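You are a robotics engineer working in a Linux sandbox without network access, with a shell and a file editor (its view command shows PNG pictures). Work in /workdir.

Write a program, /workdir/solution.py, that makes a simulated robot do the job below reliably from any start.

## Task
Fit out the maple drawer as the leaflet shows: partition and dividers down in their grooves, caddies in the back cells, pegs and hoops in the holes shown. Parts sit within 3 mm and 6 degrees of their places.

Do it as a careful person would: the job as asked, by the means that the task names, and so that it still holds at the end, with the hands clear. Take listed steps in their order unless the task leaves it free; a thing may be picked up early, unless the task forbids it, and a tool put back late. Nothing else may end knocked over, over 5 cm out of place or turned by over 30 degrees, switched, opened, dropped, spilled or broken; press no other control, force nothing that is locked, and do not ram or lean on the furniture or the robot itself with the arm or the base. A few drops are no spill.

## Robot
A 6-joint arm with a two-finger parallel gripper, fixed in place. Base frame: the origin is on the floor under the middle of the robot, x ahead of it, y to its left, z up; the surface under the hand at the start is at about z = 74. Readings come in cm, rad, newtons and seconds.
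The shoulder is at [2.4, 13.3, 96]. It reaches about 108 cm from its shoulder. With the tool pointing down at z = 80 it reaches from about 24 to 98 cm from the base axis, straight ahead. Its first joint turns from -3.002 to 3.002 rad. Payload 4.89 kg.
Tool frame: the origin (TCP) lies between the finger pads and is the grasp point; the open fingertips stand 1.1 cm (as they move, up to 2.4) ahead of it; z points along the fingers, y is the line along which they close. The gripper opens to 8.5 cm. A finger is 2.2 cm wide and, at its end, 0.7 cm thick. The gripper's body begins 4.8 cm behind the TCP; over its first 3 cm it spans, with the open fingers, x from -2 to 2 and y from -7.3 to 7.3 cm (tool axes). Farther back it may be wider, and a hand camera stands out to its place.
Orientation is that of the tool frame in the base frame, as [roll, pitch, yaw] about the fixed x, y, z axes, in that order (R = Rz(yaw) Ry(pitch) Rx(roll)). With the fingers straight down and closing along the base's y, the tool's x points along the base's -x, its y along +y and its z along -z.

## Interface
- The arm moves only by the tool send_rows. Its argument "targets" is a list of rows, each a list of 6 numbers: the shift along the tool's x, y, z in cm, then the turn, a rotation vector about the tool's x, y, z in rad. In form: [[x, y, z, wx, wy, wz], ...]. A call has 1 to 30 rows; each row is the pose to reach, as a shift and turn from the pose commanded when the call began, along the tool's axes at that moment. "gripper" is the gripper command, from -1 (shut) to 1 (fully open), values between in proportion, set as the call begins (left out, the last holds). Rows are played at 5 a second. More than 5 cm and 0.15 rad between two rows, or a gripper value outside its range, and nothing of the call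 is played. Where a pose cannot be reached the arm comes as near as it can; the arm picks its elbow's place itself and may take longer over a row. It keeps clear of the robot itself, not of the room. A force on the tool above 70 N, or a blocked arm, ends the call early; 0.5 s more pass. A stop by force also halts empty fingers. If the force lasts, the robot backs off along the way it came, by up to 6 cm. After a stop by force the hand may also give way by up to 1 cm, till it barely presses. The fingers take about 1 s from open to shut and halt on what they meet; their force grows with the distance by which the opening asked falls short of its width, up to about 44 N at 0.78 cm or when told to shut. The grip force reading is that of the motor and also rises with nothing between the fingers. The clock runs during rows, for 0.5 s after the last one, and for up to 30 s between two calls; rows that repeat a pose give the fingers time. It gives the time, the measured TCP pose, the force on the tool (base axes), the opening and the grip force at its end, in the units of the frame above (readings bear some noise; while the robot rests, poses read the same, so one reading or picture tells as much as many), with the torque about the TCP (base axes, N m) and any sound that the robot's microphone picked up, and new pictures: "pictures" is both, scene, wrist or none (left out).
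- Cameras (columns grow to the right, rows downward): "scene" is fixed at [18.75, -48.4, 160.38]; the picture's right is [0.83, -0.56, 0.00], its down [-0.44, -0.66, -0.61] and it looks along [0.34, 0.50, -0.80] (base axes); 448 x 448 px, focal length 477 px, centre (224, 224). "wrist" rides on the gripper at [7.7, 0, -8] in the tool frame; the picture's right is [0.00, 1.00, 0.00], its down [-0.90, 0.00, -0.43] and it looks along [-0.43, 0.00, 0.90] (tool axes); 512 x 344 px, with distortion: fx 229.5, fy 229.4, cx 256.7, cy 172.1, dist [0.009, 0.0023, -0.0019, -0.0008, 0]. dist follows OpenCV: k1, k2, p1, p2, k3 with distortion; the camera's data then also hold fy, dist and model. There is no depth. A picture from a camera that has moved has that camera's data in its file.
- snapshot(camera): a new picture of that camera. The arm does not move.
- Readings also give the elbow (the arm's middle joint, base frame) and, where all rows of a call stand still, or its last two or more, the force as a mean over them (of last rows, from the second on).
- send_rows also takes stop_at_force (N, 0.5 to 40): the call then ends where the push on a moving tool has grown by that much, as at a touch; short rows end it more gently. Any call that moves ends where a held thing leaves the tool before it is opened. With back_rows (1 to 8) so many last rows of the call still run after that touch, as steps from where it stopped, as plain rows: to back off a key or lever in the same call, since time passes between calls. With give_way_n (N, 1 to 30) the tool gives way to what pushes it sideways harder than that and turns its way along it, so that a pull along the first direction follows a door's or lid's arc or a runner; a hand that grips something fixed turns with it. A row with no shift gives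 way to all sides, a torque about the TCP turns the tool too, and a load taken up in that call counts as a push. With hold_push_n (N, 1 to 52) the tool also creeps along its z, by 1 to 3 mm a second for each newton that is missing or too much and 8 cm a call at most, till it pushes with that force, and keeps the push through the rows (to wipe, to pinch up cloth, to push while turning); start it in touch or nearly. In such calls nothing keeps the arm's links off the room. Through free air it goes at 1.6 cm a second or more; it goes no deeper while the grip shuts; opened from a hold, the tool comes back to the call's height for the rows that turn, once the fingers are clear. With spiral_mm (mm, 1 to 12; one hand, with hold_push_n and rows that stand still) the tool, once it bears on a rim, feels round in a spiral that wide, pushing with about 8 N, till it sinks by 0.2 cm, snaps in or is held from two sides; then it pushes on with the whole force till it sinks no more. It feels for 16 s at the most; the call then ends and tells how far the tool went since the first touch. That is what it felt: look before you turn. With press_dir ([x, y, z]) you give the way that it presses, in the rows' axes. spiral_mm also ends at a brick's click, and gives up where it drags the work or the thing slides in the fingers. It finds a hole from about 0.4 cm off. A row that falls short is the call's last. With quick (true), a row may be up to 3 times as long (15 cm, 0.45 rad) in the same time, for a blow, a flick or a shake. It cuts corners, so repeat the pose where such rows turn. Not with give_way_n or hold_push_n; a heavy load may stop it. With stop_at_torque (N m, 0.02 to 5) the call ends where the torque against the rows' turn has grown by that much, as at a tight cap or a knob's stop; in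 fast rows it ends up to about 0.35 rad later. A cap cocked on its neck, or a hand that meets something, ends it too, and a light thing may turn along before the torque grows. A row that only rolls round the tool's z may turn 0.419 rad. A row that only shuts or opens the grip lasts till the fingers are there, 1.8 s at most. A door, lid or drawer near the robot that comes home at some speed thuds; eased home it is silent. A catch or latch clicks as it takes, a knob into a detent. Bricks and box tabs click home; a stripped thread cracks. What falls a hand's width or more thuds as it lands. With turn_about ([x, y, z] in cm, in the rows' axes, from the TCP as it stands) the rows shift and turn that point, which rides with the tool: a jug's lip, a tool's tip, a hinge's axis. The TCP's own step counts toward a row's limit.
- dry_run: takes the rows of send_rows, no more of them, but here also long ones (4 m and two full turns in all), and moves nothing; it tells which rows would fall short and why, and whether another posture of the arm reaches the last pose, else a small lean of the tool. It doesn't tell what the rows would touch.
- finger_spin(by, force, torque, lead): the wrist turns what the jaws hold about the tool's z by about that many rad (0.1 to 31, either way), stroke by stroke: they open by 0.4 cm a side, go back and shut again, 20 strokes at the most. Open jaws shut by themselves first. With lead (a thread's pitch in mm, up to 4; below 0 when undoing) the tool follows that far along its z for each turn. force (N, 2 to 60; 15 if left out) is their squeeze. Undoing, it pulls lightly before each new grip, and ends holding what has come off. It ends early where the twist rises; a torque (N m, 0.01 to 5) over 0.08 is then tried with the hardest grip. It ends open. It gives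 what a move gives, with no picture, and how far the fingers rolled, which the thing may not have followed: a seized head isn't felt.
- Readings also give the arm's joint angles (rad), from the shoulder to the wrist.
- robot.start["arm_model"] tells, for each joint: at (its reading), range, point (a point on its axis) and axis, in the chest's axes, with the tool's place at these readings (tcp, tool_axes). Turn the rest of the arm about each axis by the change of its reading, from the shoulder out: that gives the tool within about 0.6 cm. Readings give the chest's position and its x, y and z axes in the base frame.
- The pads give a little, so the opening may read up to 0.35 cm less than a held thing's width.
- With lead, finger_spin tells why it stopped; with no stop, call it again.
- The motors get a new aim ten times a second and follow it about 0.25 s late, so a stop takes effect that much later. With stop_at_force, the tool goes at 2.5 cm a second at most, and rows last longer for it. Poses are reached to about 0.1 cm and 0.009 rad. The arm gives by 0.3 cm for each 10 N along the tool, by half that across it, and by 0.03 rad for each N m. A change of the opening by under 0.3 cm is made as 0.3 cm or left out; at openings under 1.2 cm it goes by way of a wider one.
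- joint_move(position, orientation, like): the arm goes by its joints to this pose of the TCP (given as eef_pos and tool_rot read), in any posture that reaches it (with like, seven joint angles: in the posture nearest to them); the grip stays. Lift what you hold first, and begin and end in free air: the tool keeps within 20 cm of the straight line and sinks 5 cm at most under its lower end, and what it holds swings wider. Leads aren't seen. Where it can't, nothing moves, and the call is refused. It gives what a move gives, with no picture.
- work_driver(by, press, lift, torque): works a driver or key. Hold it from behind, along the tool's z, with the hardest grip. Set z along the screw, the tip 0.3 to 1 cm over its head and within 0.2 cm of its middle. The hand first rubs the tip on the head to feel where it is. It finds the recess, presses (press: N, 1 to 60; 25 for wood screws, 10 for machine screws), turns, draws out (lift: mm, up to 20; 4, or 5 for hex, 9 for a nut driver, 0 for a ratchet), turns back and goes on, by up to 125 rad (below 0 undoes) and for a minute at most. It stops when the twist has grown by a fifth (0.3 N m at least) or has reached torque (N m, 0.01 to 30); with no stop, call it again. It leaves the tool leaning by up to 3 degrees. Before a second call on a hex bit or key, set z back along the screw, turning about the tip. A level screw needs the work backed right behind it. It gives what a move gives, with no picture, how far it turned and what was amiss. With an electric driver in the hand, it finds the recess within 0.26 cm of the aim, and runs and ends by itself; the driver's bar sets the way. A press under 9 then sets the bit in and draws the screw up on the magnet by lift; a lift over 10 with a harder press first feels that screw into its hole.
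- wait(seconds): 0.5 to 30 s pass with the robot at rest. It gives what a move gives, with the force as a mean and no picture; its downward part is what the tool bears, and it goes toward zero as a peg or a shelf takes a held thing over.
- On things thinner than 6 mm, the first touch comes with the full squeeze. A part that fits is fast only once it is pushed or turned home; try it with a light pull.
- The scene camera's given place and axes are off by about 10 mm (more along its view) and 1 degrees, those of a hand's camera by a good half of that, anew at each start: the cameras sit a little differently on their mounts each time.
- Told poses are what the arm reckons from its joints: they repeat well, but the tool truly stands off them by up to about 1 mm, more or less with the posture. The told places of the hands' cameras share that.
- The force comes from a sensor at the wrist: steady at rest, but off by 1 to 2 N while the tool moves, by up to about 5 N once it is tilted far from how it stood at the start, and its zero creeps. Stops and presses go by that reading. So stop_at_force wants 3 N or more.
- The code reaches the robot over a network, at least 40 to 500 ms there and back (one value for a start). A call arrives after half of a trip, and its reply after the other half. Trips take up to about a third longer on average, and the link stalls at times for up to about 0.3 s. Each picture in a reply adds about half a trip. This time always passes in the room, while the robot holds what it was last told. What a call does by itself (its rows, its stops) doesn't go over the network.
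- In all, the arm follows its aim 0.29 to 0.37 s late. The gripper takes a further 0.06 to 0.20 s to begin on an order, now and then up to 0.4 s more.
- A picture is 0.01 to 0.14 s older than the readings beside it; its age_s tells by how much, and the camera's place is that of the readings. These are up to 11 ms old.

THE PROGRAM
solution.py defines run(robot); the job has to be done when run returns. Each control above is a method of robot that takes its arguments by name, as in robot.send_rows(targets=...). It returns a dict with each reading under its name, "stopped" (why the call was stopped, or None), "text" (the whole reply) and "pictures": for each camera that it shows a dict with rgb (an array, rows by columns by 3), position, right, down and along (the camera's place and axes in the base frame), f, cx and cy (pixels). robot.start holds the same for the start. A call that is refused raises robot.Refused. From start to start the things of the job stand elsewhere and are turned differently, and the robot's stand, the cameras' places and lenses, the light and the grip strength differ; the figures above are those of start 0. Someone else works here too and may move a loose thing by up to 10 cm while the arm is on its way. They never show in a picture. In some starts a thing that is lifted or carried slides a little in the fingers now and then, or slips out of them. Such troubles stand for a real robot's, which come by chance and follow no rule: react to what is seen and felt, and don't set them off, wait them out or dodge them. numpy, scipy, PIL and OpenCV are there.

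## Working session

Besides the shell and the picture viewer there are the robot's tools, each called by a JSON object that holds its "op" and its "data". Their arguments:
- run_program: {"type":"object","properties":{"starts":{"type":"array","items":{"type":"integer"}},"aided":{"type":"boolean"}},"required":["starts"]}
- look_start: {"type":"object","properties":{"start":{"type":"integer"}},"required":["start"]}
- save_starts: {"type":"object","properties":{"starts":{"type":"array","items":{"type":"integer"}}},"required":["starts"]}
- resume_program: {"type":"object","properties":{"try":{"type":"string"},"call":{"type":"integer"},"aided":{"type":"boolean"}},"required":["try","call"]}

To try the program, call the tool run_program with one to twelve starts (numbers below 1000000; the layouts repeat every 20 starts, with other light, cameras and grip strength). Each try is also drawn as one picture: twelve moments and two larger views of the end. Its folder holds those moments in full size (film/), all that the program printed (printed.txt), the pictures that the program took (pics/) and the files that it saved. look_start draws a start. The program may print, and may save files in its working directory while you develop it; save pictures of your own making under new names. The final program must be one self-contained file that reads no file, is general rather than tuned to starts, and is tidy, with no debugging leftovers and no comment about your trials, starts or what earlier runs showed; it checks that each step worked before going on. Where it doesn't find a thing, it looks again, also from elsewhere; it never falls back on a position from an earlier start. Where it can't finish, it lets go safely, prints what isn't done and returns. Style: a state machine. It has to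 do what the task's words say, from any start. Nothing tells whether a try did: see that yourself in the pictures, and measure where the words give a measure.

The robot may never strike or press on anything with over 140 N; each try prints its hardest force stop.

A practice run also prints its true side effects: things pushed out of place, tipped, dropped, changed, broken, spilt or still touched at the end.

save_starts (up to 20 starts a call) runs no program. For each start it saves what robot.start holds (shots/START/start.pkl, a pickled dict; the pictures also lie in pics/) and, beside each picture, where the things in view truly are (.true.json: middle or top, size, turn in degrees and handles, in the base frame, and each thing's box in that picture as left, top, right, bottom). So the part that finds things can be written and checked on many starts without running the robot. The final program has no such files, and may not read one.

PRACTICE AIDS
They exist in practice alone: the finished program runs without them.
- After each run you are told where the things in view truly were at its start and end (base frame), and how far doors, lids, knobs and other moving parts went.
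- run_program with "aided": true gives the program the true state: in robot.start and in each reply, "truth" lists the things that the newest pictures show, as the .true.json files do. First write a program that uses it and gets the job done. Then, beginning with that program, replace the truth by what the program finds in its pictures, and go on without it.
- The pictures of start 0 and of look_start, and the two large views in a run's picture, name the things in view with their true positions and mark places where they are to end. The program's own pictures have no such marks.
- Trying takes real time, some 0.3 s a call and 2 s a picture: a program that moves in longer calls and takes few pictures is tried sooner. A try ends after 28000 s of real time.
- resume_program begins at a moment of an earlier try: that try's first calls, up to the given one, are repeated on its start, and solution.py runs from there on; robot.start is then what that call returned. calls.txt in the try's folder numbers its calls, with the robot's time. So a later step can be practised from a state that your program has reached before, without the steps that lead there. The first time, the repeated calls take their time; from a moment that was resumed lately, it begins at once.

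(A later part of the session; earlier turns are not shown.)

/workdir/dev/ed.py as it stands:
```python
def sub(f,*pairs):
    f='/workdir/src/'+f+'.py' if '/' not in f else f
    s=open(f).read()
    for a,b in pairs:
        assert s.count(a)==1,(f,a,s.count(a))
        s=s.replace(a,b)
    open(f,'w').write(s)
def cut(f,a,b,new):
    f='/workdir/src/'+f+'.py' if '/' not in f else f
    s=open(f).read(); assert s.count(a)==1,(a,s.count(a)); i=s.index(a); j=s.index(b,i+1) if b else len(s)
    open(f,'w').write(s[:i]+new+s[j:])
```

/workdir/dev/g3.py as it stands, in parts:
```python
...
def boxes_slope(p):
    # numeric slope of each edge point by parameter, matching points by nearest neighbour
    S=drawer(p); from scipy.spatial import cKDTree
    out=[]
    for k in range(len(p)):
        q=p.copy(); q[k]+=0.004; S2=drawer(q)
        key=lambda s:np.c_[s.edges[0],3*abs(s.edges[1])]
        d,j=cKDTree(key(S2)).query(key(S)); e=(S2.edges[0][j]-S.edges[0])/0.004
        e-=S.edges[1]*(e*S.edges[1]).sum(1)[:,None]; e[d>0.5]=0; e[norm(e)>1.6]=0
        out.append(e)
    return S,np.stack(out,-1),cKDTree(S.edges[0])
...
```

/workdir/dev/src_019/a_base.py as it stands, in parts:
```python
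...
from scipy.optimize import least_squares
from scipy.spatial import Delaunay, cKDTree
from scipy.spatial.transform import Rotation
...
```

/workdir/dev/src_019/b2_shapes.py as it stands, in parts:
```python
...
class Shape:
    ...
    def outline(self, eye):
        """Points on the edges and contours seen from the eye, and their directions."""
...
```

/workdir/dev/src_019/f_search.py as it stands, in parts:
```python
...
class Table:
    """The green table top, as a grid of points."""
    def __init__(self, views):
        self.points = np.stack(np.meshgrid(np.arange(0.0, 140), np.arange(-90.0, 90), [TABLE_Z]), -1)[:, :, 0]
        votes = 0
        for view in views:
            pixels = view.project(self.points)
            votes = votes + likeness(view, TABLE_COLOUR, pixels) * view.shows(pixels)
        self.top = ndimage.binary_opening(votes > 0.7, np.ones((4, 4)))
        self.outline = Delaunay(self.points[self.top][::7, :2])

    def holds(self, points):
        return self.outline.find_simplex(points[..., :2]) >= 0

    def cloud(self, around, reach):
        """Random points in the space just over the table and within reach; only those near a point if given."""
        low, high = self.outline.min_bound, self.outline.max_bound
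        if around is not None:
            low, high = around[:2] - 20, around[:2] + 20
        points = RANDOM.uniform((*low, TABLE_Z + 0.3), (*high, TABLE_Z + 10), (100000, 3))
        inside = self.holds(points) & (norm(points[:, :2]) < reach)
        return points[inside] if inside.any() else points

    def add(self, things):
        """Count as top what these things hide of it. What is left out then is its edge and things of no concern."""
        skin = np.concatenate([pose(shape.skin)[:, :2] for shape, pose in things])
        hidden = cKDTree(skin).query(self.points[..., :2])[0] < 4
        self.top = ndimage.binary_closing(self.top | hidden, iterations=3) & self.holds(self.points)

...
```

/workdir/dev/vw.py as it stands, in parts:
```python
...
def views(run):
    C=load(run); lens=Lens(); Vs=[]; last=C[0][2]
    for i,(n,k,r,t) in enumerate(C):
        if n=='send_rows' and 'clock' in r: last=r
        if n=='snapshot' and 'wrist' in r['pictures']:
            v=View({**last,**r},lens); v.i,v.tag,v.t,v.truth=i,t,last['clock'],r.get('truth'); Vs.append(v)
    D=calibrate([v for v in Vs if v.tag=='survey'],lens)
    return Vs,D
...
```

```bash
cd /workdir; cat dev/lib.py dev/rec.py dev/vw.py dev/t10.py dev/drop.py dev/set_all.py dev/devlog.py dev/tail.py dev/ev.sh dev/lg.sh dev/v8.py; ls runs; df -h /workdir | tail -1
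```

```text
import sys,glob,os,warnings; sys.path[:0]=['/workdir/dev']
from rec import load
for _f in ('a_base','b_arm','b2_shapes','c_camera','d_fit','e_drawer','f_search','g_world','h_plan','i_job'):
    if os.path.exists(f'/workdir/src/{_f}.py'): exec(compile(open(f'/workdir/src/{_f}.py').read(),_f+'.py','exec'))
exec(open('/workdir/dev/devlog.py').read()); LOG=sys.stdout
np.set_printoptions(precision=2,suppress=True,linewidth=200)
H24=np.array([[(i-2.5)*4.0,(1.5-j)*4.3,0] for i in range(6) for j in range(4)])
def calib(C):
    mount=np.zeros(6); b=[t for t in C[1][2]['truth'] if 'drawer' in t['name']][0]
    D=level(*b["centre"][:2],76.2,np.radians(b["yaw"]+90))@level(1.9,-10.05,0)
    idx=[i for i in range(45) if C[i][2].get('pictures') and C[i][3]=='partition:carry']
    V=[View(C[i][2],mount) for i in [1,2,3,4,5,6]+idx[:1]]; S=[dark_spots(v.rgb) for v in V]
    for gate in (1.6,.5,.4):
        G=D(H24); obs=[]
        for v,sp in zip(V,S):
            d=norm(G[:,None]-v.on_plane(sp[:,:2],D.p[2])[None]); m=np.where(d.min(1)<gate)[0]; obs.append((m,sp[d.argmin(1)[m],:2]))
        def res(x):
            mount[:]=x[4:]; G=level(*x[:4])(H24); return np.concatenate([(v.project(G[m])-h).ravel() for v,(m,h) in zip(V,obs)])
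        x=least_squares(res,np.r_[D.p,D.yaw,mount],loss='soft_l1',f_scale=.3).x; res(x); D=level(*x[:4])
    return mount,D
def overlay(v,items,sc=2,box=None,screen=None,mask=False,text='',gain=1):
    im=np.clip(v.rgb[:,:,::-1]*float(gain),0,255).astype(np.uint8)
    im=cv2.resize(im,None,fx=sc,fy=sc,interpolation=cv2.INTER_CUBIC)
    if mask:
        cs,_=cv2.findContours(cv2.resize(v.free,None,fx=sc,fy=sc,interpolation=0),cv2.RETR_LIST,cv2.CHAIN_APPROX_NONE); cv2.drawContours(im,cs,-1,(255,0,255),1)
    for k,(sh,p) in enumerate(items):
        _,px,_=seen_outline(v,sh,p,screen or Solid())
        for q in px: cv2.circle(im,tuple(np.round(((q+.5)*sc-.5)*8).astype(int).tolist()),8,[(0,255,0),(0,255,255),(255,255,0)][k%3],-1,cv2.LINE_AA,3)
    if box is not None:
        x,y,w,h=[int(b*sc) for b in box]; im=cv2.copyMakeBorder(im,h,h,w,w,0)[y+h:y+2*h,x+w:x+2*w].copy()
    cv2.putText(im,text,(3,14),0,.45,(0,255,255),1)
    return im
def sheet(ims,cols,name='/workdir/dev/t.png'):
    ims=list(ims)
    while len(ims)%cols: ims.append(ims[0]*0)
    cv2.imwrite(name,np.vstack([np.hstack(ims[i:i+cols]) for i in range(0,len(ims),cols)]))
def tpose(t):
    n=t['name']; y=np.radians(t['yaw']); c=t['centre']
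    if 'peg' in n and t['tilt']>45: return Frame(c,spin(y+np.pi/2)@turn([0,np.pi/2,0]))@Frame([0,0,3.75])
    return level(c[0],c[1],t['foot_top_z'][1]-0.72*('hoop' in n),y)
def tshape(t):
    n=t['name']
    for k,s in (('partition',PARTITION),('long',LONG_DIVIDER),('cross',CROSS_DIVIDER),('caddy',CADDY),('hoop',HOOP),('peg',PEG)):
        if k in n: return s
import pickle,glob,os
def load(key):
    run=key if os.path.isdir(key) else sorted(glob.glob(f'/workdir/runs/*{key}*'))[-1]
    if os.path.exists(run+'/calls.pkl'): return pickle.load(open(run+'/calls.pkl','rb'))
    out=[]
    for name in sorted(glob.glob(run+'/calls*.pks')):
        f=open(name,'rb')
        while True:
            try: out.append(pickle.load(f))
            except Exception: break
    return out
from lib import *
import functools
@functools.lru_cache(None)
def views(run):
    C=load(run); lens=Lens(); Vs=[]; last=C[0][2]
    for i,(n,k,r,t) in enumerate(C):
        if n=='send_rows' and 'clock' in r: last=r
        if n=='snapshot' and 'wrist' in r['pictures']:
            v=View({**last,**r},lens); v.i,v.tag,v.t,v.truth=i,t,last['clock'],r.get('truth'); Vs.append(v)
    D=calibrate([v for v in Vs if v.tag=='survey'],lens)
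    return Vs,D
def at(run,t):
    Vs,D=views(run); return min(Vs,key=lambda v:abs(v.t-t))
def filled(D,n=15):
    W=World(); W.drawer=D
    for s in SLOTS[:n]:
        p=Part(s.kind,D@s.pose); p.slot=s; W.parts.append(p)
    return W
from sv import *
import time,lib,copy
lib.LOG=open('/dev/null','w')
class R: pass
rng=np.random.default_rng(int(sys.argv[1]))
def world(s):
    f=f'/workdir/dev/w_{s}.pkl'
    C,L,V,D,T=survey(s); W=World(); W.lens=L; W.drawer=D; W.table=Table(V)
    K=list(STOCK)
    if not os.path.exists(f):
        W.update(V[:9]); pickle.dump(([(K.index(p.kind),p.pose.p,p.pose.R) for p in W.parts],W.rack.p,W.rack.R),open(f,'wb'))
    ps,rp,rR=pickle.load(open(f,'rb')); W.parts=[Part(K[k],Frame(p,R_)) for k,p,R_ in ps]; W.find_rack()
    W.table.add(W.things()); r=R(); r.start=C[0][2]; return W,Planner(Arm(r),W)
def lean(t): return '%.2f'%angle(t.R[:,2],-UP)
if __name__=='__main__':
  for s in map(int,sys.argv[2:]):
    W,P=world(s); print('==',s,W.drawer.p,'%.2f'%W.drawer.yaw)
    for n,slot in enumerate(SLOTS):
        part=min([p for p in W.parts if p.kind is slot.kind and not p.slot],key=lambda p:norm(p.middle-W.drawer.p))
        if n in (5,7,8,9,10,12):
            home=part.pose; O=Obstacles(W.things(part)); k=part.kind
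            f=rng.uniform(0,1)*(rng.uniform()<.5); c=part.middle*(1-f)+W.drawer(slot.pose.p)*f
            for t in range(200):
                xy=c[:2]+rng.normal(size=2)*(3+t*.05); yaw=home.yaw+rng.normal()*.4 if k in BOARDS else rng.uniform(0,7)
                ax=k.lies[rng.integers(k is CADDIES,len(k.lies))]
                pose=level(*xy,74,yaw)@k.shape.lying(ax)
                z=[z for z in (0,.8,1.5,2.3,2.22) if O.gap(k.shape,pose.raised(z+.05))>0.01]
                if z: break
            if k in BOARDS and n<4 and rng.uniform()<.6:
                a=rng.uniform(.6,1.1); ax=turn([-a,0,0])@HALF_TURNS[0]; q=level(home.p[0]+rng.normal()*.5,home.p[1]+3.7,76.3)@k.shape.lying(ax); pose=q.shifted([0,q.p[1]*0+home.p[1]+3.7-q(k.shape.skin)[:,1].max(),0]); z=[0]; xy=np.array([a*10,0])
            part.pose=pose.raised(z[0]); t=time.time(); out=[]
            for step in range(4):
                goals=W.goals(slot); pl=P.plan([part],goals)
                if not pl: out.append('NONE'); break
                if isinstance(pl,Shove):
                    w=pl.end.p-pl.start.p; w=w-1.2*unit(w); part.pose=part.pose.shifted(w); out.append('shove %s'%w[:2].round()); continue
                aside=pl.aside
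                c_,e=P.place(part,pl.grip.tool.inverse(),pl.grip.width,aside or goals)
                part.pose=e@pl.grip.tool.inverse()
                out.append('%s w%.1f c%.1f %s>%s'%('aside(%d)'%len(aside) if aside else 'direct',pl.grip.width,pl.cost,lean(pl.pick),lean(e))+(' '+str(part.middle[:2].round()) if aside else ''))
                if not aside: break
            print(nm(part),xy.round(),z[0],' | '.join(out),'t %.0f'%(time.time()-t),flush=True)
        part.pose=W.goals(slot)[0]; part.slot=slot


# ---- development only: let parts fall on the way, and go on with the next slot when stuck
DROP_RANDOM = np.random.default_rng()
DROPS = {int(DROP_RANDOM.choice(c)) for c in DROP_SETS}
ONLY = globals().get("ONLY")
_travel = Job.travel
def travel(self, end, width=None):
    n = SLOTS.index(self.slot) if self.slot else None
    if self.hold and n in DROPS and self.robot.tag == "carry":
        DROPS.remove(n)
        a, b = self.planner.route(end, self.part)
        up, on = self.arm.between(self.arm.aim, a, 4.5, 0.13), self.arm.between(a, b, 4.5, 0.13)
        k = len(up) + (0 if DROP_RANDOM.uniform() < 0.55 else DROP_RANDOM.integers(1, len(on) + 2))
        rows = up + [a] + on + [b] * 4
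        self.arm.play(rows[:min(k, 26)])
        self.arm.play(rows[k:k + 2], gripper=float(np.interp(self.arm.width + 0.7, JAW_WIDTHS, JAW_ORDERS)))
        self.arm.jaws(0)
        log("   DROPPED", self.slot.name, self.arm.pose.p, k - len(up), len(on))
        return False
    return _travel(self, end, width)
Job.travel = travel
def skip(self, slot):
    ghost = Part(slot.kind, Frame([0, 0, -500])); ghost.slot = slot; ghost.ghost = True
    self.world.parts.append(ghost); STOCK[slot.kind] += 1
def run_on(self):
    state = self.survey
    while state:
        try:
            self.robot.tag = state.__name__; log("%6.1f" % self.arm.reply["clock"], state.__name__, self.slot.name if self.slot else "", self.arm.pose.p, "w", self.arm.width)
            first = state.__name__ == "survey"
            state = state()
            if first and ONLY:
                for n, slot in enumerate(SLOTS):
                    if n not in ONLY: skip(self, slot)
        except Stuck as trouble:
            self.give_up(trouble)
            if not self.slot or not self.world.empty_slots(): return
            print("skipped", SLOTS.index(self.slot)); skip(self, self.slot)
            for part in self.world.parts:
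                if part.kind is self.slot.kind and part.askew: part.slot = Slot(None, None, ""); part.ghost = True
            state = self.choose
Job.run = run_on
_confirm = World.confirm
World.confirm = lambda self, part, views: hasattr(part, "ghost") or _confirm(self, part, views)
_count = Job.count
Job.count = lambda self, what, most: _count(self, what, 4 if what.startswith("find a ") else most)
DROP_SETS = [[0, 1, 2], [3, 4], [5, 6, 7], [8, 9, 10], [11, 12, 13, 14]]


# ---- development only
np.set_printoptions(precision=2, suppress=True, linewidth=250)
LOG = None
TRUTH = {}
def log(*a):
    global LOG
    LOG = LOG or open("log.txt", "w")
    print(*a, file=LOG, flush=True)
def nm(part):
    return {PARTITIONS: "partition", LONGS: "long", CROSSES: "cross", CADDIES: "caddy", HOOPS: "hoop", PEGS: "peg", FIXTURES[0]: "leaflet", FIXTURES[1]: "board"}[part.kind]
def set_truth(reply):
    T = reply.get("truth", [])
    T = T["things"] if isinstance(T, dict) else T
    for t in T:
        TRUTH[(t["name"], tuple(t["centre"]))] = reply["clock"]
def terr(part, pose):
    p = pose(part.shape.middle)
    c = [(np.array(k[1]), t) for k, t in TRUTH.items() if nm(part) in k[0]]
    return p - min(c, key=lambda e: norm(e[0] - p) - 0.01 * e[1])[0] if c else np.zeros(3)


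# ---- development only
import pickle, time, traceback
class Recorder:
    def __init__(s, robot):
        s._r = robot; s.start = robot.start; s.Refused = robot.Refused; s.tag = ""; s.n = -1
        s.k = 0; s.f = open("calls0.pks", "wb"); s.put("start", {}, robot.start)
    def put(s, name, kw, r):
        if s.f.tell() > 3e7: s.k += 1; s.f = open("calls%d.pks" % s.k, "wb")
        s.n += 1; pickle.dump((name, kw, r, s.tag), s.f); s.f.flush()
    def __getattr__(s, name):
        f = getattr(s._r, name)
        def call(**kw):
            try:
                r = f(**kw)
            except Exception as e:
                s.put(name, kw, {"refused": str(e)}); raise
            s.put(name, kw, r); return r
        return call
_run = run
def run(robot):
    try:
        _run(Recorder(robot))
    except Exception:
        print(traceback.format_exc()[-900:])
#!/bin/bash
# ev.sh BATCH: unusual events per start
for d in /workdir/runs/$1_*; do echo "== $(basename $d)"; awk '/^ *[0-9]+\.[0-9] /{t=$1; st=$2; nm=$3; if(st=="search"||st=="shove"||st=="set_aside"||st=="straighten"||st=="reorient") printf "%d:%s(%s) ",t,st,nm} /LOSE/{printf "[LOSE in %s%s] ",st,($0~/left the tool/?" slip":"")} /GIVE UP/{printf "GIVEUP "} /DROPPED/{printf "DROP "} END{print ""}' $d/log.txt; done
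#!/bin/bash
# lg.sh RUN t0 t1 [width]: log lines between two clock times
awk -v a=$2 -v b=$3 '/^ *[0-9]+\.[0-9] /{t=$1} t>=a&&t<=b' /workdir/runs/$1/log.txt | sed 's/  */ /g' | cut -c1-${4:-170}
from vw import *
run=sys.argv[1]; ts=[float(t) for t in sys.argv[2:]]
Vs,D=views(run)
print([(round(v.t),v.tag[:2]) for v in Vs if min(ts)-5<v.t<max(ts)+5])
sheet([overlay(at(run,t),[],sc=1,text='%.0f %s'%(at(run,t).t,at(run,t).tag),gain=1.3) for t in ts],2)
002_start1
003_start0
004_start0
005_start100
005_start101
005_start102
005_start103
005_start104
005_start105
005_start106
005_start107
005_start108
005_start109
006_start0
007_start21
008_start28
008_start29
008_start30
008_start31
008_start32
008_start33
008_start34
008_start35
008_start36
008_start37
008_start38
008_start39
009_start40
009_start41
009_start42
009_start43
009_start44
009_start45
009_start46
009_start47
009_start48
009_start49
010_start50
010_start51
010_start52
010_start53
010_start54
010_start55
010_start56
010_start57
010_start58
010_start59
011_start61
012_start61
013_start60
013_start62
013_start63
013_start64
013_start65
013_start66
013_start67
013_start68
013_start69
013_start70
013_start71
013_start72
014_start73
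014_start74
015_start75
015_start76
015_start77
015_start78
015_start79
015_start80
015_start81
015_start82
015_start83
015_start84
015_start85
015_start86
016_start3
017_start2
018_start120
018_start121
018_start122
018_start123
019_start124
019_start125
019_start126
019_start127
019_start128
019_start129
019_start130
019_start131
019_start132
019_start133
019_start134
019_start135
/dev/vda        252G  3.3G   78G   5% /
```

```bash
cd /workdir/dev; cat > e2.py <<'EOF'
from ed import *
sub('a_base',("from scipy.spatial import Delaunay, cKDTree","from scipy.spatial import cKDTree"))
sub('f_search',
("""        self.outline = Delaunay(self.points[self.top][::7, :2])

    def holds(self, points):
        return self.outline.find_simplex(points[..., :2]) >= 0
""","""        self.low, self.high = self.points[self.top, :2].min(0), self.points[self.top, :2].max(0)

    def holds(self, points, margin=6):
        \"\"\"Whether points are over the table; the margin allows for parts of it that glare or are hidden.\"\"\"
        return ((points[..., :2] > self.low - margin) & (points[..., :2] < self.high + margin)).all(-1)
"""),
("low, high = self.outline.min_bound, self.outline.max_bound","low, high = self.low - 6, self.high + 6"),
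("& self.holds(self.points)","& self.holds(self.points, 0)"))
EOF
python e2.py; cd ..; dev/ev.sh 019; dev/lg.sh 019_start125 0 10000 150 | grep -n "cross" | head -5
```

```text
== 019_start124
[LOSE in grasp] 262:search(caddy) 
== 019_start125
[LOSE in approach] 135:search(long) [LOSE in carry slip] 202:search(cross) 252:straighten(cross) 272:straighten(cross) 293:straighten(cross) 305:set_aside(cross) 391:set_aside(cross) [LOSE in set_aside] 433:search(cross) 489:set_aside(cross) [LOSE in carry slip] 570:search(caddy) 
== 019_start126
[LOSE in grasp] 220:search(caddy) 492:search(peg) 523:search(peg) 562:search(peg) 599:search(peg) 637:search(peg) 675:search(peg) 713:search(peg) 750:search(peg) 789:search(peg) 828:search(peg) 866:search(peg) 904:search(peg) 942:search(peg) GIVEUP 
== 019_start127
[LOSE in carry slip] 250:search(caddy) 338:search(caddy) 357:search(caddy) 384:search(caddy) 431:search(caddy) 474:search(caddy) 501:search(caddy) 551:search(caddy) 591:search(caddy) 620:search(caddy) 666:search(caddy) 705:search(caddy) 732:search(caddy) 779:search(caddy) GIVEUP 
== 019_start128

== 019_start129
[LOSE in carry slip] 140:search(long) 560:set_aside(peg) [LOSE in grasp] 611:search(peg) [LOSE in grasp] 651:search(peg) 
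== 019_start130
129:straighten(long) 211:straighten(cross) 233:straighten(cross) 263:straighten(cross) 276:set_aside(cross) 
== 019_start131
[LOSE in carry slip] 169:search(cross) [LOSE in grasp] 282:search(caddy) [LOSE in carry slip] 421:search(hoop) [LOSE in carry slip] 478:search(hoop) 
== 019_start132
[LOSE in carry slip] 308:search(caddy) 
== 019_start133
126:straighten(long) 
== 019_start134

== 019_start135
[LOSE in carry slip] 452:search(peg) 466:shove(peg) [LOSE in shove] 513:search(peg) 533:shove(peg) [LOSE in shove] 579:search(peg) 680:shove(peg) [LOSE in shove] 728:search(peg) 748:search(peg) 797:search(peg) 865:search(peg) 916:search(peg) 966:search(peg) 1032:search(peg) 1083:search(peg) 1133:search(peg) 1199:search(peg) 1251:search(peg) 1301:search(peg) 1367:search(peg) GIVEUP 
9: find cross False 0.68,0.65/0.0 0.54,0.69/0.0 0.52,0.51/0.0 0.38,0.56/0.0
10: find cross False 0.74,0.66/0.0 0.52,0.48/0.0
81: track cross sup 0.71 n 629 step [ 0.04 0.06 -0.03] 0.001 err [0. 0. 0.]
82: track cross sup 0.81 n 624 step [ 0.06 0.04 -0.02] 0.003 err [0. 0. 0.]
115: 188.1 approach cross divider [67.58 33.13 88.25] w 1.8
```

```bash
cd /workdir/dev; cat > t19.py <<'EOF'
from vw import *
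for s in range(124,136):
    Vs,D=views('019_start%d'%s); V=[v for v in Vs if v.tag=='survey']; T=Table(V)
    print(s,T.low,T.high,T.top.sum()/np.prod(T.high-T.low+1)); views.cache_clear()
EOF
python t19.py
```

```text
124 [ 51. -64.] [122.  75.] 0.43234126984126986
125 [ 47. -49.] [117.  89.] 0.3989259296787922
126 [ 37. -59.] [107.  79.] 0.42263653865639883
127 [ 42. -59.] [112.  79.] 0.37136487992704426
128 [ 52. -64.] [122.  74.] 0.42790556287364473
129 [ 41. -59.] [112.  79.] 0.4353517186250999
130 [ 37. -59.] [107.  79.] 0.44888033235383523
131 [ 41. -64.] [112.  74.] 0.4348521183053557
132 [ 42. -49.] [112.  89.] 0.43550511703313405
133 [ 47. -59.] [117.  79.] 0.3751139933123923
134 [ 46. -54.] [117.  84.] 0.427158273381295
135 [ 42. -49.] [112.  89.] 0.4696524470564394
```

```bash
cd /workdir; sed -i 's/def holds(self, points, margin=6)/def holds(self, points, margin=3)/; s/low, high = self.low - 6, self.high + 6/low, high = self.low, self.high/' src/f_search.py; dev/lg.sh 019_start125 186 530 175 | grep -v "drawer edges\|sits\|     or\| or sup"
```

```text
 188.1 choose long divider [67.58 33.13 88.25] w 1.8
 chose direct [ 1. 0. 0. 1. 29.49] [67.42 58.77 77.56] [-0. 0. 1.] True err [0. 0. 0.]
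 188.1 approach cross divider [67.58 33.13 88.25] w 1.8
 plan cost 1.64 grip [ 1.3 0. -0.01] lean 0.00 open 2.8 roll -2.55
 track cross sup 0.86 n 101 step [-0.03 -0.03 -0. ] 0.002 err [0. 0. 0.]
 191.6 grasp cross divider [68.73 58.82 86.76] w 2.71
 at pick [-0.03 0.01 0.04 -1.44 2.02 -5.06] 
 track cross sup 0.82 n 79 step [-0.01 0.01 0. ] 0.001 err [0. 0. 0.]
 closed 0.79 step [-0.04 0.01 0.04 -0. 0. -0. ]
 197.3 carry cross divider [68.71 58.76 80.4 ] w 0.79
 LOSE [71.55 33.39 89.56] stopped in row 14: the held thing left the tool; the commanded pose is now the measured one None
 202.0 search cross divider [71.55 33.39 89.56] w 0.0
 find cross False
 find cross True 0.71,0.84/0.0* 0.57,0.86/0.0* 0.57,0.85/0.0* 0.57,0.82/0.0*
 219.4 choose cross divider [72.25 43.79 99. ] w 0.0
 chose direct [ 1. 0. 0. 0. 17.91] [77.11 46.48 76.35] [0.21 0.98 0.02] False err [0. 0. 0.]
 chose direct [ 1. 0. 0. 1. 33.62] [67.41 62.96 77.58] [ 0. -0. 1.] True err [0. 0. 0.]
 219.4 approach cross divider [72.25 43.79 99. ] w 0.0
 plan cost 1.40 grip [ 1.3 0. -0.01] lean 0.00 open 2.8 roll 0.65
 track cross sup 0.88 n 107 step [ 0.05 0.02 -0. ] 0.001 err [0. 0. 0.]
 234.8 grasp cross divider [66.1 62.96 86.87] w 2.81
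 at pick [ 0.02 0.05 -0.02 -0.83 4.38 2.97] 
 track cross sup 0.82 n 80 step [ 0.01 -0. -0. ] 0.000 err [0. 0. 0.]
 closed 0.79 step [ 0. 0.05 -0.02 -0. 0. 0. ]
 240.6 carry cross divider [66.18 62.91 80.35] w 0.79
 246.0 align cross divider [72.16 28.54 89.48] w 0.79
 held cross *0.76 [ 0.1 0.02 -0. 0.16] 0.49 [-0.3 0.02 0. 0.02] 0.76 [0.12 0.03 0.27 0.19] err [0. 0. 0.]
 off [-0.06 0.1 -1.38] [2.66 1.5 0.92]
 held cross *0.76 [ 0.11 0.02 -0. 0.19] 0.47 [-0.3 0.02 0. 0.07] 0.78 [0.13 0.03 0.25 0.23] err [0. 0. 0.]
 off [0.06 0.16 0.02] [2.84 1.5 1.03]
 247.6 insert cross divider [72.09 28.61 88.08] w 0.79
 down 5.32 [ 0.01 -0.02] [ 1. 0.2 -0.8] [-0.03, 0.0, 0.02] stopped in row 5: the force on the tool changed by
 252.4 straighten cross divider [72.14 28.77 89.91] w 0.79
 on rim 0.06 [-0.92 0.3 4.37] 
 258.3 carry cross divider [80.66 18.77 86.94] w 0.79
 261.8 align cross divider [72.17 28.76 89.6 ] w 0.79
 held cross *0.76 [ 0.03 -0.03 -0. 0.12] 0.76 [-0.25 -0.02 -0. 0.11] 0.76 [ 0.08 -0.02 0.41 0.09] err [0. 0. 0.]
 off [-0.04 0.05 -1.34] [-2.11 -0.35 -0.15]
 held cross 0.44 [ 0.01 0.01 0. -0.05] *0.77 [ 0.17 0.01 0. -0.14] 0.55 [-0.12 -0.01 1.6 -0.49] err [0. 0. 0.]
 off [-0.02 0.09 0.03] [-2.25 -0.34 1.6 ]
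 263.4 insert cross divider [72.16 28.88 88.23] w 0.79
 down 5.66 [ 0.03 -0.07] [-0.3 0.1 -1. ] [-0.03, -0.05, -0.01] stopped in row 3: the force on the tool changed by
 272.8 straighten cross divider [72.14 28.91 90.08] w 0.79
 on rim -0.18 [0.31 0.38 3.92] 
 278.8 carry cross divider [80.67 18.98 86.86] w 0.79
 282.2 align cross divider [72.12 28.97 89.54] w 0.79
 held cross *0.77 [-0.06 0.01 0. 0.05] 0.79 [-0.47 0.01 -0. 0.2 ] 0.75 [-0.03 0.01 0.25 0.09] err [0. 0. 0.]
 off [ 0.01 -0.07 -1.36] [-5.42 -6.43 -0.22]
 held cross *0.77 [0.03 0. 0. 0.08] 0.79 [-0.42 0. 0. -0.03] 0.74 [0.09 0.02 0.59 0.1 ] err [0. 0. 0.]
 off [ 0.08 0.03 -0.02] [1.92 1.52 1.69]
 283.8 insert cross divider [72.06 28.94 88.2 ] w 0.79
 down 5.65 [-0.03 -0.03] [-0.2 -0.3 -0.6] [0.03, -0.02, -0.01] stopped in row 3: the force on the tool changed by
 293.1 straighten cross divider [72.11 28.98 90.03] w 0.79
 on rim -0.17 [-0.92 -0.03 4.24] 
 299.1 carry cross divider [80.76 18.97 86.79] w 0.79
 305.2 set_aside cross divider [65.58 54.41 89.64] w 0.79
 held cross 0.49 [-0. -0.04 -0. -0.04] *0.81 [-0.38 -0.04 0. -0.12] 0.49 [ 0. -0.03 0.22 0.05] err [0. 0. 0.]
 held cross *0.80 [-0.02 -0. -0. -0.1 ] 0.46 [-0.3 -0. -0. -0.1] 0.80 [-0. 0. 0.22 0.03] err [0. 0. 0.]
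 aside -0.16 [0. 0. 1.] [-0.1 -0.2 0.5] stopped in row 8: the force on the tool changed by
 track cross sup 0.68 n 476 step [-0.06 0.03 0.07] 0.008 err [0. 0. 0.]
 333.4 choose cross divider [70.83 53.21 99.38] w 1.8
 chose direct [ 1. 0. 0. 0. 17.89] [77.11 46.48 76.35] [0.21 0.98 0.02] False err [0. 0. 0.]
 chose direct [ 1. 0. 0. 1. 25.5] [66.53 54.51 77.58] [0. 0. 1.] True err [0. 0. 0.]
 333.4 approach cross divider [70.83 53.21 99.38] w 1.8
 plan cost 1.36 grip [-1.3 0. -0.01] lean 0.00 open 2.8 roll -2.58
 track cross sup 0.86 n 102 step [-0.05 -0.01 -0. ] 0.000 err [0. 0. 0.]
 336.7 grasp cross divider [67.79 54.47 86.83] w 2.81
 at pick [-0.05 -0.01 -0.04 0.28 -0. 3.61] 
 track cross sup 0.85 n 79 step [-0. -0.02 0. ] 0.001 err [0. 0. 0.]
 closed 0.79 step [-0.06 0.01 -0.04 0. 0. 0. ]
 342.7 carry cross divider [67.83 54.49 80.34] w 0.79
 348.3 align cross divider [72.11 28.54 89.42] w 0.79
 held cross 0.59 [-0.03 0.01 0. -0.05] *0.74 [ 0.17 0.02 0. -0.14] 0.64 [ 0.05 -0.01 1.81 -0.24] err [0. 0. 0.]
 off [-0.01 0.08 -1.34] [ 3.79 -3.74 -0.11]
 held cross *0.76 [0.08 0.03 0. 0.09] 0.78 [-0.25 0.04 0. 0.01] 0.76 [0.14 0.04 0.64 0.27] err [0. 0. 0.]
 off [ 0.01 0.12 -0.03] [0.14 4.57 0.91]
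 349.9 insert cross divider [72.12 28.63 88.11] w 0.79
 down 3.13 [ 0.04 -0.03] [ 0.1 0. -0.5] [-0.01, 0.02, 0.01] stopped in row 8: the force on the tool changed by
 searched 2.90 [-0.01 0. ] [ 1.2 -2.4 -0.2] [-0.11, -0.04, 0.0] 
 down 0.66 [-0.03 -0.12] [ 0.9 -3. -1.2] [-0.16, 0.01, -0.02] stopped in row 7: the force on the tool changed by
 363.7 centre cross divider [72.07 28.64 81.44] w 0.79
 363.7 release cross divider [72.07 28.64 81.44] w 0.79
 367.4 choose cross divider [72.08 28.82 89. ] w 1.8
 chose direct [ 1. 0. 0. 0. 21.85] [77.11 46.48 76.35] [0.21 0.98 0.02] False err [0. 0. 0.]
 chose detour [ 1. 0. 1. 0. 21.85] [77.11 46.48 76.35] [0.21 0.98 0.02] True err [0. 0. 0.]
 367.4 approach cross divider [72.08 28.82 89. ] w 1.8
 plan cost 10.41 grip [ 7.87 1.96 -2.8 ] lean 0.29 open 6.699999999999999 roll 0.45
 track cross sup 0.83 n 178 step [0.01 0. 0.01] 0.001 err [0. 0. 0.]
 376.6 grasp cross divider [67.99 46.11 86.14] w 6.67
 at pick [ 0.06 0.01 0.05 1.66 -0.72 2.16] 
 track cross sup 0.88 n 171 step [0. 0.01 0.01] 0.002 err [0. 0. 0.]
 closed 5.59 step [ 0.05 0.02 0.03 0. -0. 0. ]
 383.5 carry cross divider [69.86 46.22 80. ] w 5.59
 391.1 set_aside cross divider [ 73.1 52.45 101.06] w 5.59
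 held cross *0.81 [-0.1 -0.03 0.09 1.32] 0.81 [-0.11 -0.03 0.09 -0.48] 0.82 [-0.15 -0.03 0.16 -1.2 ] 0.82 [-0.09 -0.03 0.1 0.02] err [0. 0. 0.]
 held cross *0.79 [-0.04 0.01 0.04 -0.67] 0.79 [ 0.01 0.01 -0.02 2.39] 0.77 [-0.08 0.02 0.11 -2.17] 0.79 [-0.03 0.02 0.04 -0.43] err [0. 0. 0.]
 aside 1.42 [ 1. -0. -0.] [-0.8 -1.5 1.3] stopped in row 4: the force on the tool changed by
 aside 1.44 [ 1. -0.01 -0. ] [-0.3 -1.2 0.8] stopped in row 4: the force on the tool changed by
 aside 1.43 [ 1. 0. -0.] [-0.6 -1.3 1.2] stopped in row 4: the force on the tool changed by
 aside 1.44 [ 1. 0. -0.] [-0.4 -1.4 0.5] stopped in row 4: the force on the tool changed by
 aside -0.22 [ 1. 0. -0.] [-1.3 -1.5 0.7] stopped in row 8: the force on the tool changed by
 track cross sup 0.28 n 605 step [-0.17 -0.02 0.69] 0.079 err [0. 0. 0.]
 LOSE [ 64.7 54.03 106.41] None None
 433.4 search cross divider [ 64.7 54.03 106.41] w 6.6
 find cross False
 find cross True 0.71,0.73/0.0* 0.71,0.72/0.0* 0.71,0.71/0.0*
 449.6 choose cross divider [ 60.02 58.16 105.92] w 6.6
 chose direct [ 1. 0. 0. 0. 26.02] [60.35 55.72 84.47] [ 0.99 0.13 -0. ] False err [0. 0. 0.]
 chose detour [ 1. 0. 1. 0. 26.02] [60.35 55.72 84.47] [ 0.99 0.13 -0. ] True err [0. 0. 0.]
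 449.6 approach cross divider [ 60.02 58.16 105.92] w 6.6
 plan cost 1.67 grip [ 9.79 0. -4. ] lean 0.13 open 2.8 roll -2.46
 track cross sup 0.79 n 51 step [-0. 0. -0.] 0.001 err [0. 0. 0.]
 474.7 grasp cross divider [ 59.16 57.81 100.62] w 2.81
 at pick [ 0.02 -0. 0.02 1.55 -4.06 -0.63] 
 track cross sup 0.85 n 75 step [ 0. -0.02 0.01] 0.003 err [0. 0. 0.]
 closed 0.79 step [ 0.03 0.01 0.01 0. -0. 0. ]
 480.6 carry cross divider [59.12 56.93 94.21] w 0.79
 489.5 set_aside cross divider [ 61.57 54.44 102.98] w 0.79
 held cross *0.61 [-0.04 0.04 0. 0.75] 0.61 [0.18 0.03 0. 0.43] 0.76 [-0.08 0.05 0.25 0.74] err [0. 0. 0.]
 held cross *0.51 [-0.01 -0.05 0. 0.38] 0.57 [ 0.24 -0.05 0. 0.29] 0.72 [-0.06 -0.05 0.32 0.4 ] err [0. 0. 0.]
 aside -0.13 [ 1. 0. -0.] [ 0.1 -0.3 0.5] stopped in row 7: the force on the tool changed by
 track cross sup 0.71 n 569 step [-0.06 0. 0.01] 0.005 err [0. 0. 0.]
 517.7 choose cross divider [ 64.63 53.44 106.39] w 1.8
 chose direct [ 1. 0. 0. 0. 24.83] [60.22 54.5 84.47] [ 1. 0. -0.] True err [0. 0. 0.]
 517.7 approach cross divider [ 64.63 53.44 106.39] w 1.8
 plan cost 6.84 grip [-0.08 0. 0.45] lean 0.87 open 2.8 roll 0.60
 track cross sup 0.83 n 123 step [-0. 0. 0.01] 0.003 err [0. 0. 0.]
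 527.4 grasp cross divider [51.97 54.43 88.61] w 2.81
 at pick [-0.04 0.02 0. 0.68 -2.09 4.87] 
 track cross sup 0.83 n 79 step [0.01 0. 0.01] 0.001 err [0. 0. 0.]
 closed 0.79 step [-0.05 0.03 0.01 0. -0. 0.01]
```

```bash
cd /workdir; dev/lg.sh 019_start130 120 330 175 | grep -v "drawer edges\|sits\|     or\| or sup\|chose\|plan cost\|at pick\| choose\| approach\| grasp\| release\| carry"; cd dev; python v8.py 019_start125 246 262 282 305
```

```text
 121.9 align long divider [58.55 16.44 90.61] w 0.8
 held long *0.75 [0.02 0.05 0. 0.16] 0.49 [ 0.26 0.05 -0. -0.29] 0.75 [-0.06 0.05 0.19 0.38] err [0. 0. 0.]
 off [ 0.02 0.02 -2.52] [-1.59 -0.49 0.66]
 held long *0.70 [-0.01 0. 0. 0.45] 0.55 [ 0.88 -0. 0. 0.05] 0.72 [-0.08 0. 0.16 0.4 ] err [0. 0. 0.]
 off [-0.05 -0.01 0.01] [-1.59 -0.94 1.35]
 124.9 insert long divider [58.59 16.47 88.09] w 0.8
 down 6.00 [0.08 0.01] [-0.5 -0.1 -1.1] [0.0, -0.07, 0.0] stopped in row 4: the force on the tool changed by
 129.8 straighten long divider [58.57 16.45 89.9 ] w 0.8
 on rim 0.05 [-0.7 -0.71 4.76] 
 139.5 align long divider [58.47 16.44 90.68] w 0.8
 held long *0.76 [-0.06 0. -0.01 -0.3 ] 0.45 [-0.23 0. 0. 0.48] 0.76 [-0.06 0. -0. -0.36] err [0. 0. 0.]
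 off [ 0.05 0.01 -2.44] [ 1.59 5.35 -1.47]
 held long *0.72 [-0.02 0. -0. 0.1 ] 0.44 [-0.18 0. 0. 0.67] 0.72 [-0.03 0. 0.01 -0.5 ] err [0. 0. 0.]
 off [-0. 0. 0.04] [-0.41 5.25 -0.22]
 142.5 insert long divider [58.48 16.45 88.2 ] w 0.8
 down -0.22 [-0.03 -0.02] [-0.5 -0.2 -0.5] [0.01, -0.07, 0.01] stopped in row 14: the force on the tool changed b
 152.8 centre long divider [58.42 16.43 80.72] w 0.8
 centre -0.13
 centre -0.00
 track long sup 0.90 n 146 step [-0.08 0.05 0. ] 0.001 err [0. 0. 0.]
 track long sup 0.87 n 103 step [-0.01 -0.01 0. ] 0.000 err [0. 0. 0.]
 closed 0.8 step [ 0.04 -0.01 0.01 0. -0. -0. ]
 173.8 align long divider [58.53 22.93 90.68] w 0.8
 held long *0.71 [-0.02 0.04 0. 0.13] 0.70 [-0.04 0.04 0.01 0.12] 0.71 [-0.07 0.04 0.12 -0.16] err [0. 0. 0.]
 off [ 0.06 -0.07 -2.56] [ 1.6 -1.72 -1.77]
 held long *0.68 [ 0.03 -0. 0. 0.38] 0.44 [-0.68 -0. -0. -0.22] 0.68 [-0.04 -0. 0.15 0.04] err [0. 0. 0.]
 off [-0.03 0.01 -0.02] [ 1.62 -2.09 1.85]
 176.9 insert long divider [58.61 22.86 88.15] w 0.8
 down -0.05 [0.06 0.02] [-0.2 -0.4 0.8] [0.05, 0.06, 0.04] stopped in row 16: the force on the tool changed b
 182.3 centre long divider [58.65 22.9 80.78] w 0.8
 centre 0.07
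 centre 0.05
 track cross sup 0.92 n 100 step [ 0.01 0.03 -0. ] 0.001 err [0. 0. 0.]
 track cross sup 0.89 n 71 step [-0.01 -0. -0. ] 0.001 err [0. 0. 0.]
 closed 0.8 step [ 0.03 -0.01 -0.01 -0. -0. 0. ]
 204.6 align cross divider [62.86 18.44 89.44] w 0.8
 held cross *0.80 [0.04 0.03 0. 0.03] 0.54 [ 0.33 0.03 0. -0. ] 0.82 [-0. 0.03 0.39 0.22] err [0. 0. 0.]
 off [ 0.07 0.05 -1.34] [1.04 0.4 2.4 ]
 held cross *0.78 [ 0.1 -0. -0. 0.2] 0.52 [ 0.29 -0. 0. 0.05] 0.81 [-0.03 -0. 0.4 0.13] err [0. 0. 0.]
 off [0.02 0.13 0.02] [1.23 0.39 3.12]
 206.4 insert cross divider [62.9 18.46 88.08] w 0.8
 down 5.31 [0.02 0.02] [-0.3 -0.6 -0.4] [0.07, -0.09, 0.02] stopped in row 5: the force on the tool changed by
 211.6 straighten cross divider [62.91 18.62 89.9 ] w 0.8
 on rim 0.07 [-1.63 -0.31 4.52] 
 221.3 align cross divider [62.96 18.62 89.56] w 0.8
 held cross *0.79 [ 0.04 -0.02 -0. 0.22] 0.53 [-0.3 -0.02 -0. 0.17] 0.79 [ 0.08 -0.01 0.39 0.18] err [0. 0. 0.]
 off [-0.04 0.01 -1.29] [-1.57 -1.61 3.44]
 held cross *0.78 [ 0.04 0.02 -0. 0.2 ] 0.83 [-0.2 0.02 -0. 0.27] 0.78 [0.06 0.02 0.18 0.23] err [0. 0. 0.]
 off [-0.06 0.09 0.08] [ 0.61 -1.61 2.59]
 223.2 insert cross divider [62.97 18.59 88.19] w 0.8
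 down 5.56 [-0.02 0.08] [-0.8 -0.1 -0.9] [-0.02, -0.12, 0.01] stopped in row 3: the force on the tool changed by
 233.1 straighten cross divider [62.92 18.74 90.03] w 0.8
 on rim -0.10 [-1.03 -0.47 4.27] 
 242.9 align cross divider [62.75 18.62 89.54] w 0.8
 held cross *0.79 [-0.06 -0.04 -0. 0.12] 0.83 [-0.25 -0.04 -0. 0.2 ] 0.79 [-0.04 -0.04 0.21 0.11] err [0. 0. 0.]
 off [ 0.14 0.02 -1.27] [ 3.72 4.59 -4.41]
 held cross *0.79 [ 0.09 0.06 -0. 0.33] 0.81 [-0.19 0.06 -0. 0.23] 0.80 [0.12 0.06 0.17 0.26] err [0. 0. 0.]
 off [0.05 0.1 0.07] [-2.93 -0.42 4.1 ]
 held cross *0.79 [ 0.02 -0.01 -0. 0.2 ] 0.82 [-0.27 -0.01 -0. 0.2 ] 0.80 [ 0.04 -0.01 0.18 0.19] err [0. 0. 0.]
 off [-0.03 0.04 0.02] [ 3.25 -5.62 1.06]
 253.1 insert cross divider [62.95 18.69 88.25] w 0.8
 down 5.82 [0. 0.02] [ 0.1 -0.2 -0.8] [0.0, -0.01, 0.0] stopped in row 2: the force on the tool changed by
 263.0 straighten cross divider [62.94 18.74 90.1 ] w 0.8
 on rim -0.16 [-0.27 -0.31 4.49] 
 276.0 set_aside cross divider [56.58 44.47 89.81] w 0.8
 held cross 0.49 [ 0. 0.01 -0. -0. ] *0.86 [-0.27 0.01 -0. 0.13] 0.62 [-0.14 -0.06 1.52 -0.14] err [0. 0. 0.]
 held cross *0.84 [ 0.03 0.02 -0. 0.13] 0.51 [-0.3 0.02 -0. 0.06] 0.86 [0.05 0.02 0.34 0.19] err [0. 0. 0.]
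 aside -0.19 [-0. -0. 1.] [-0.3 -0.5 0.8] stopped in row 8: the force on the tool changed by
 track cross sup 0.69 n 475 step [-0.01 -0.02 0.13] 0.007 err [0. 0. 0.]
 track cross sup 0.91 n 101 step [-0.04 -0.03 0. ] 0.000 err [0. 0. 0.]
 track cross sup 0.90 n 71 step [-0. -0.01 0. ] 0.000 err [0. 0. 0.]
 closed 0.8 step [ 0.01 0.01 0.01 -0. 0. -0. ]
 322.0 align cross divider [62.89 18.48 89.54] w 0.8
 held cross *0.83 [-0.04 0.03 0. -0.03] 0.50 [ 0.29 0.03 0. -0.03] 0.82 [-0.02 0.03 0.23 0.17] err [0. 0. 0.]
 off [ 0.02 -0.08 -1.42] [-0.26 1.57 -1.81]
 held cross *0.83 [-0.01 0.01 0. -0.02] 0.51 [ 0.29 0.01 0. -0.02] 0.82 [0.02 0.01 0.39 0.15] err [0. 0. 0.]
 off [-0.02 0.04 -0.07] [3.7 0.57 0.27]
 328.7 insert cross divider [62.96 18.34 88.19] w 0.8
 down -0.03 [ 0.03 -0. ] [-0.5 -0.4 0. ] [0.08, -0.03, 0.05] stopped in row 14: the force on the tool changed b
[(246, 'al'), (248, 'al'), (262, 'al'), (263, 'al'), (282, 'al'), (284, 'al'), (305, 'se'), (308, 'se')]
```

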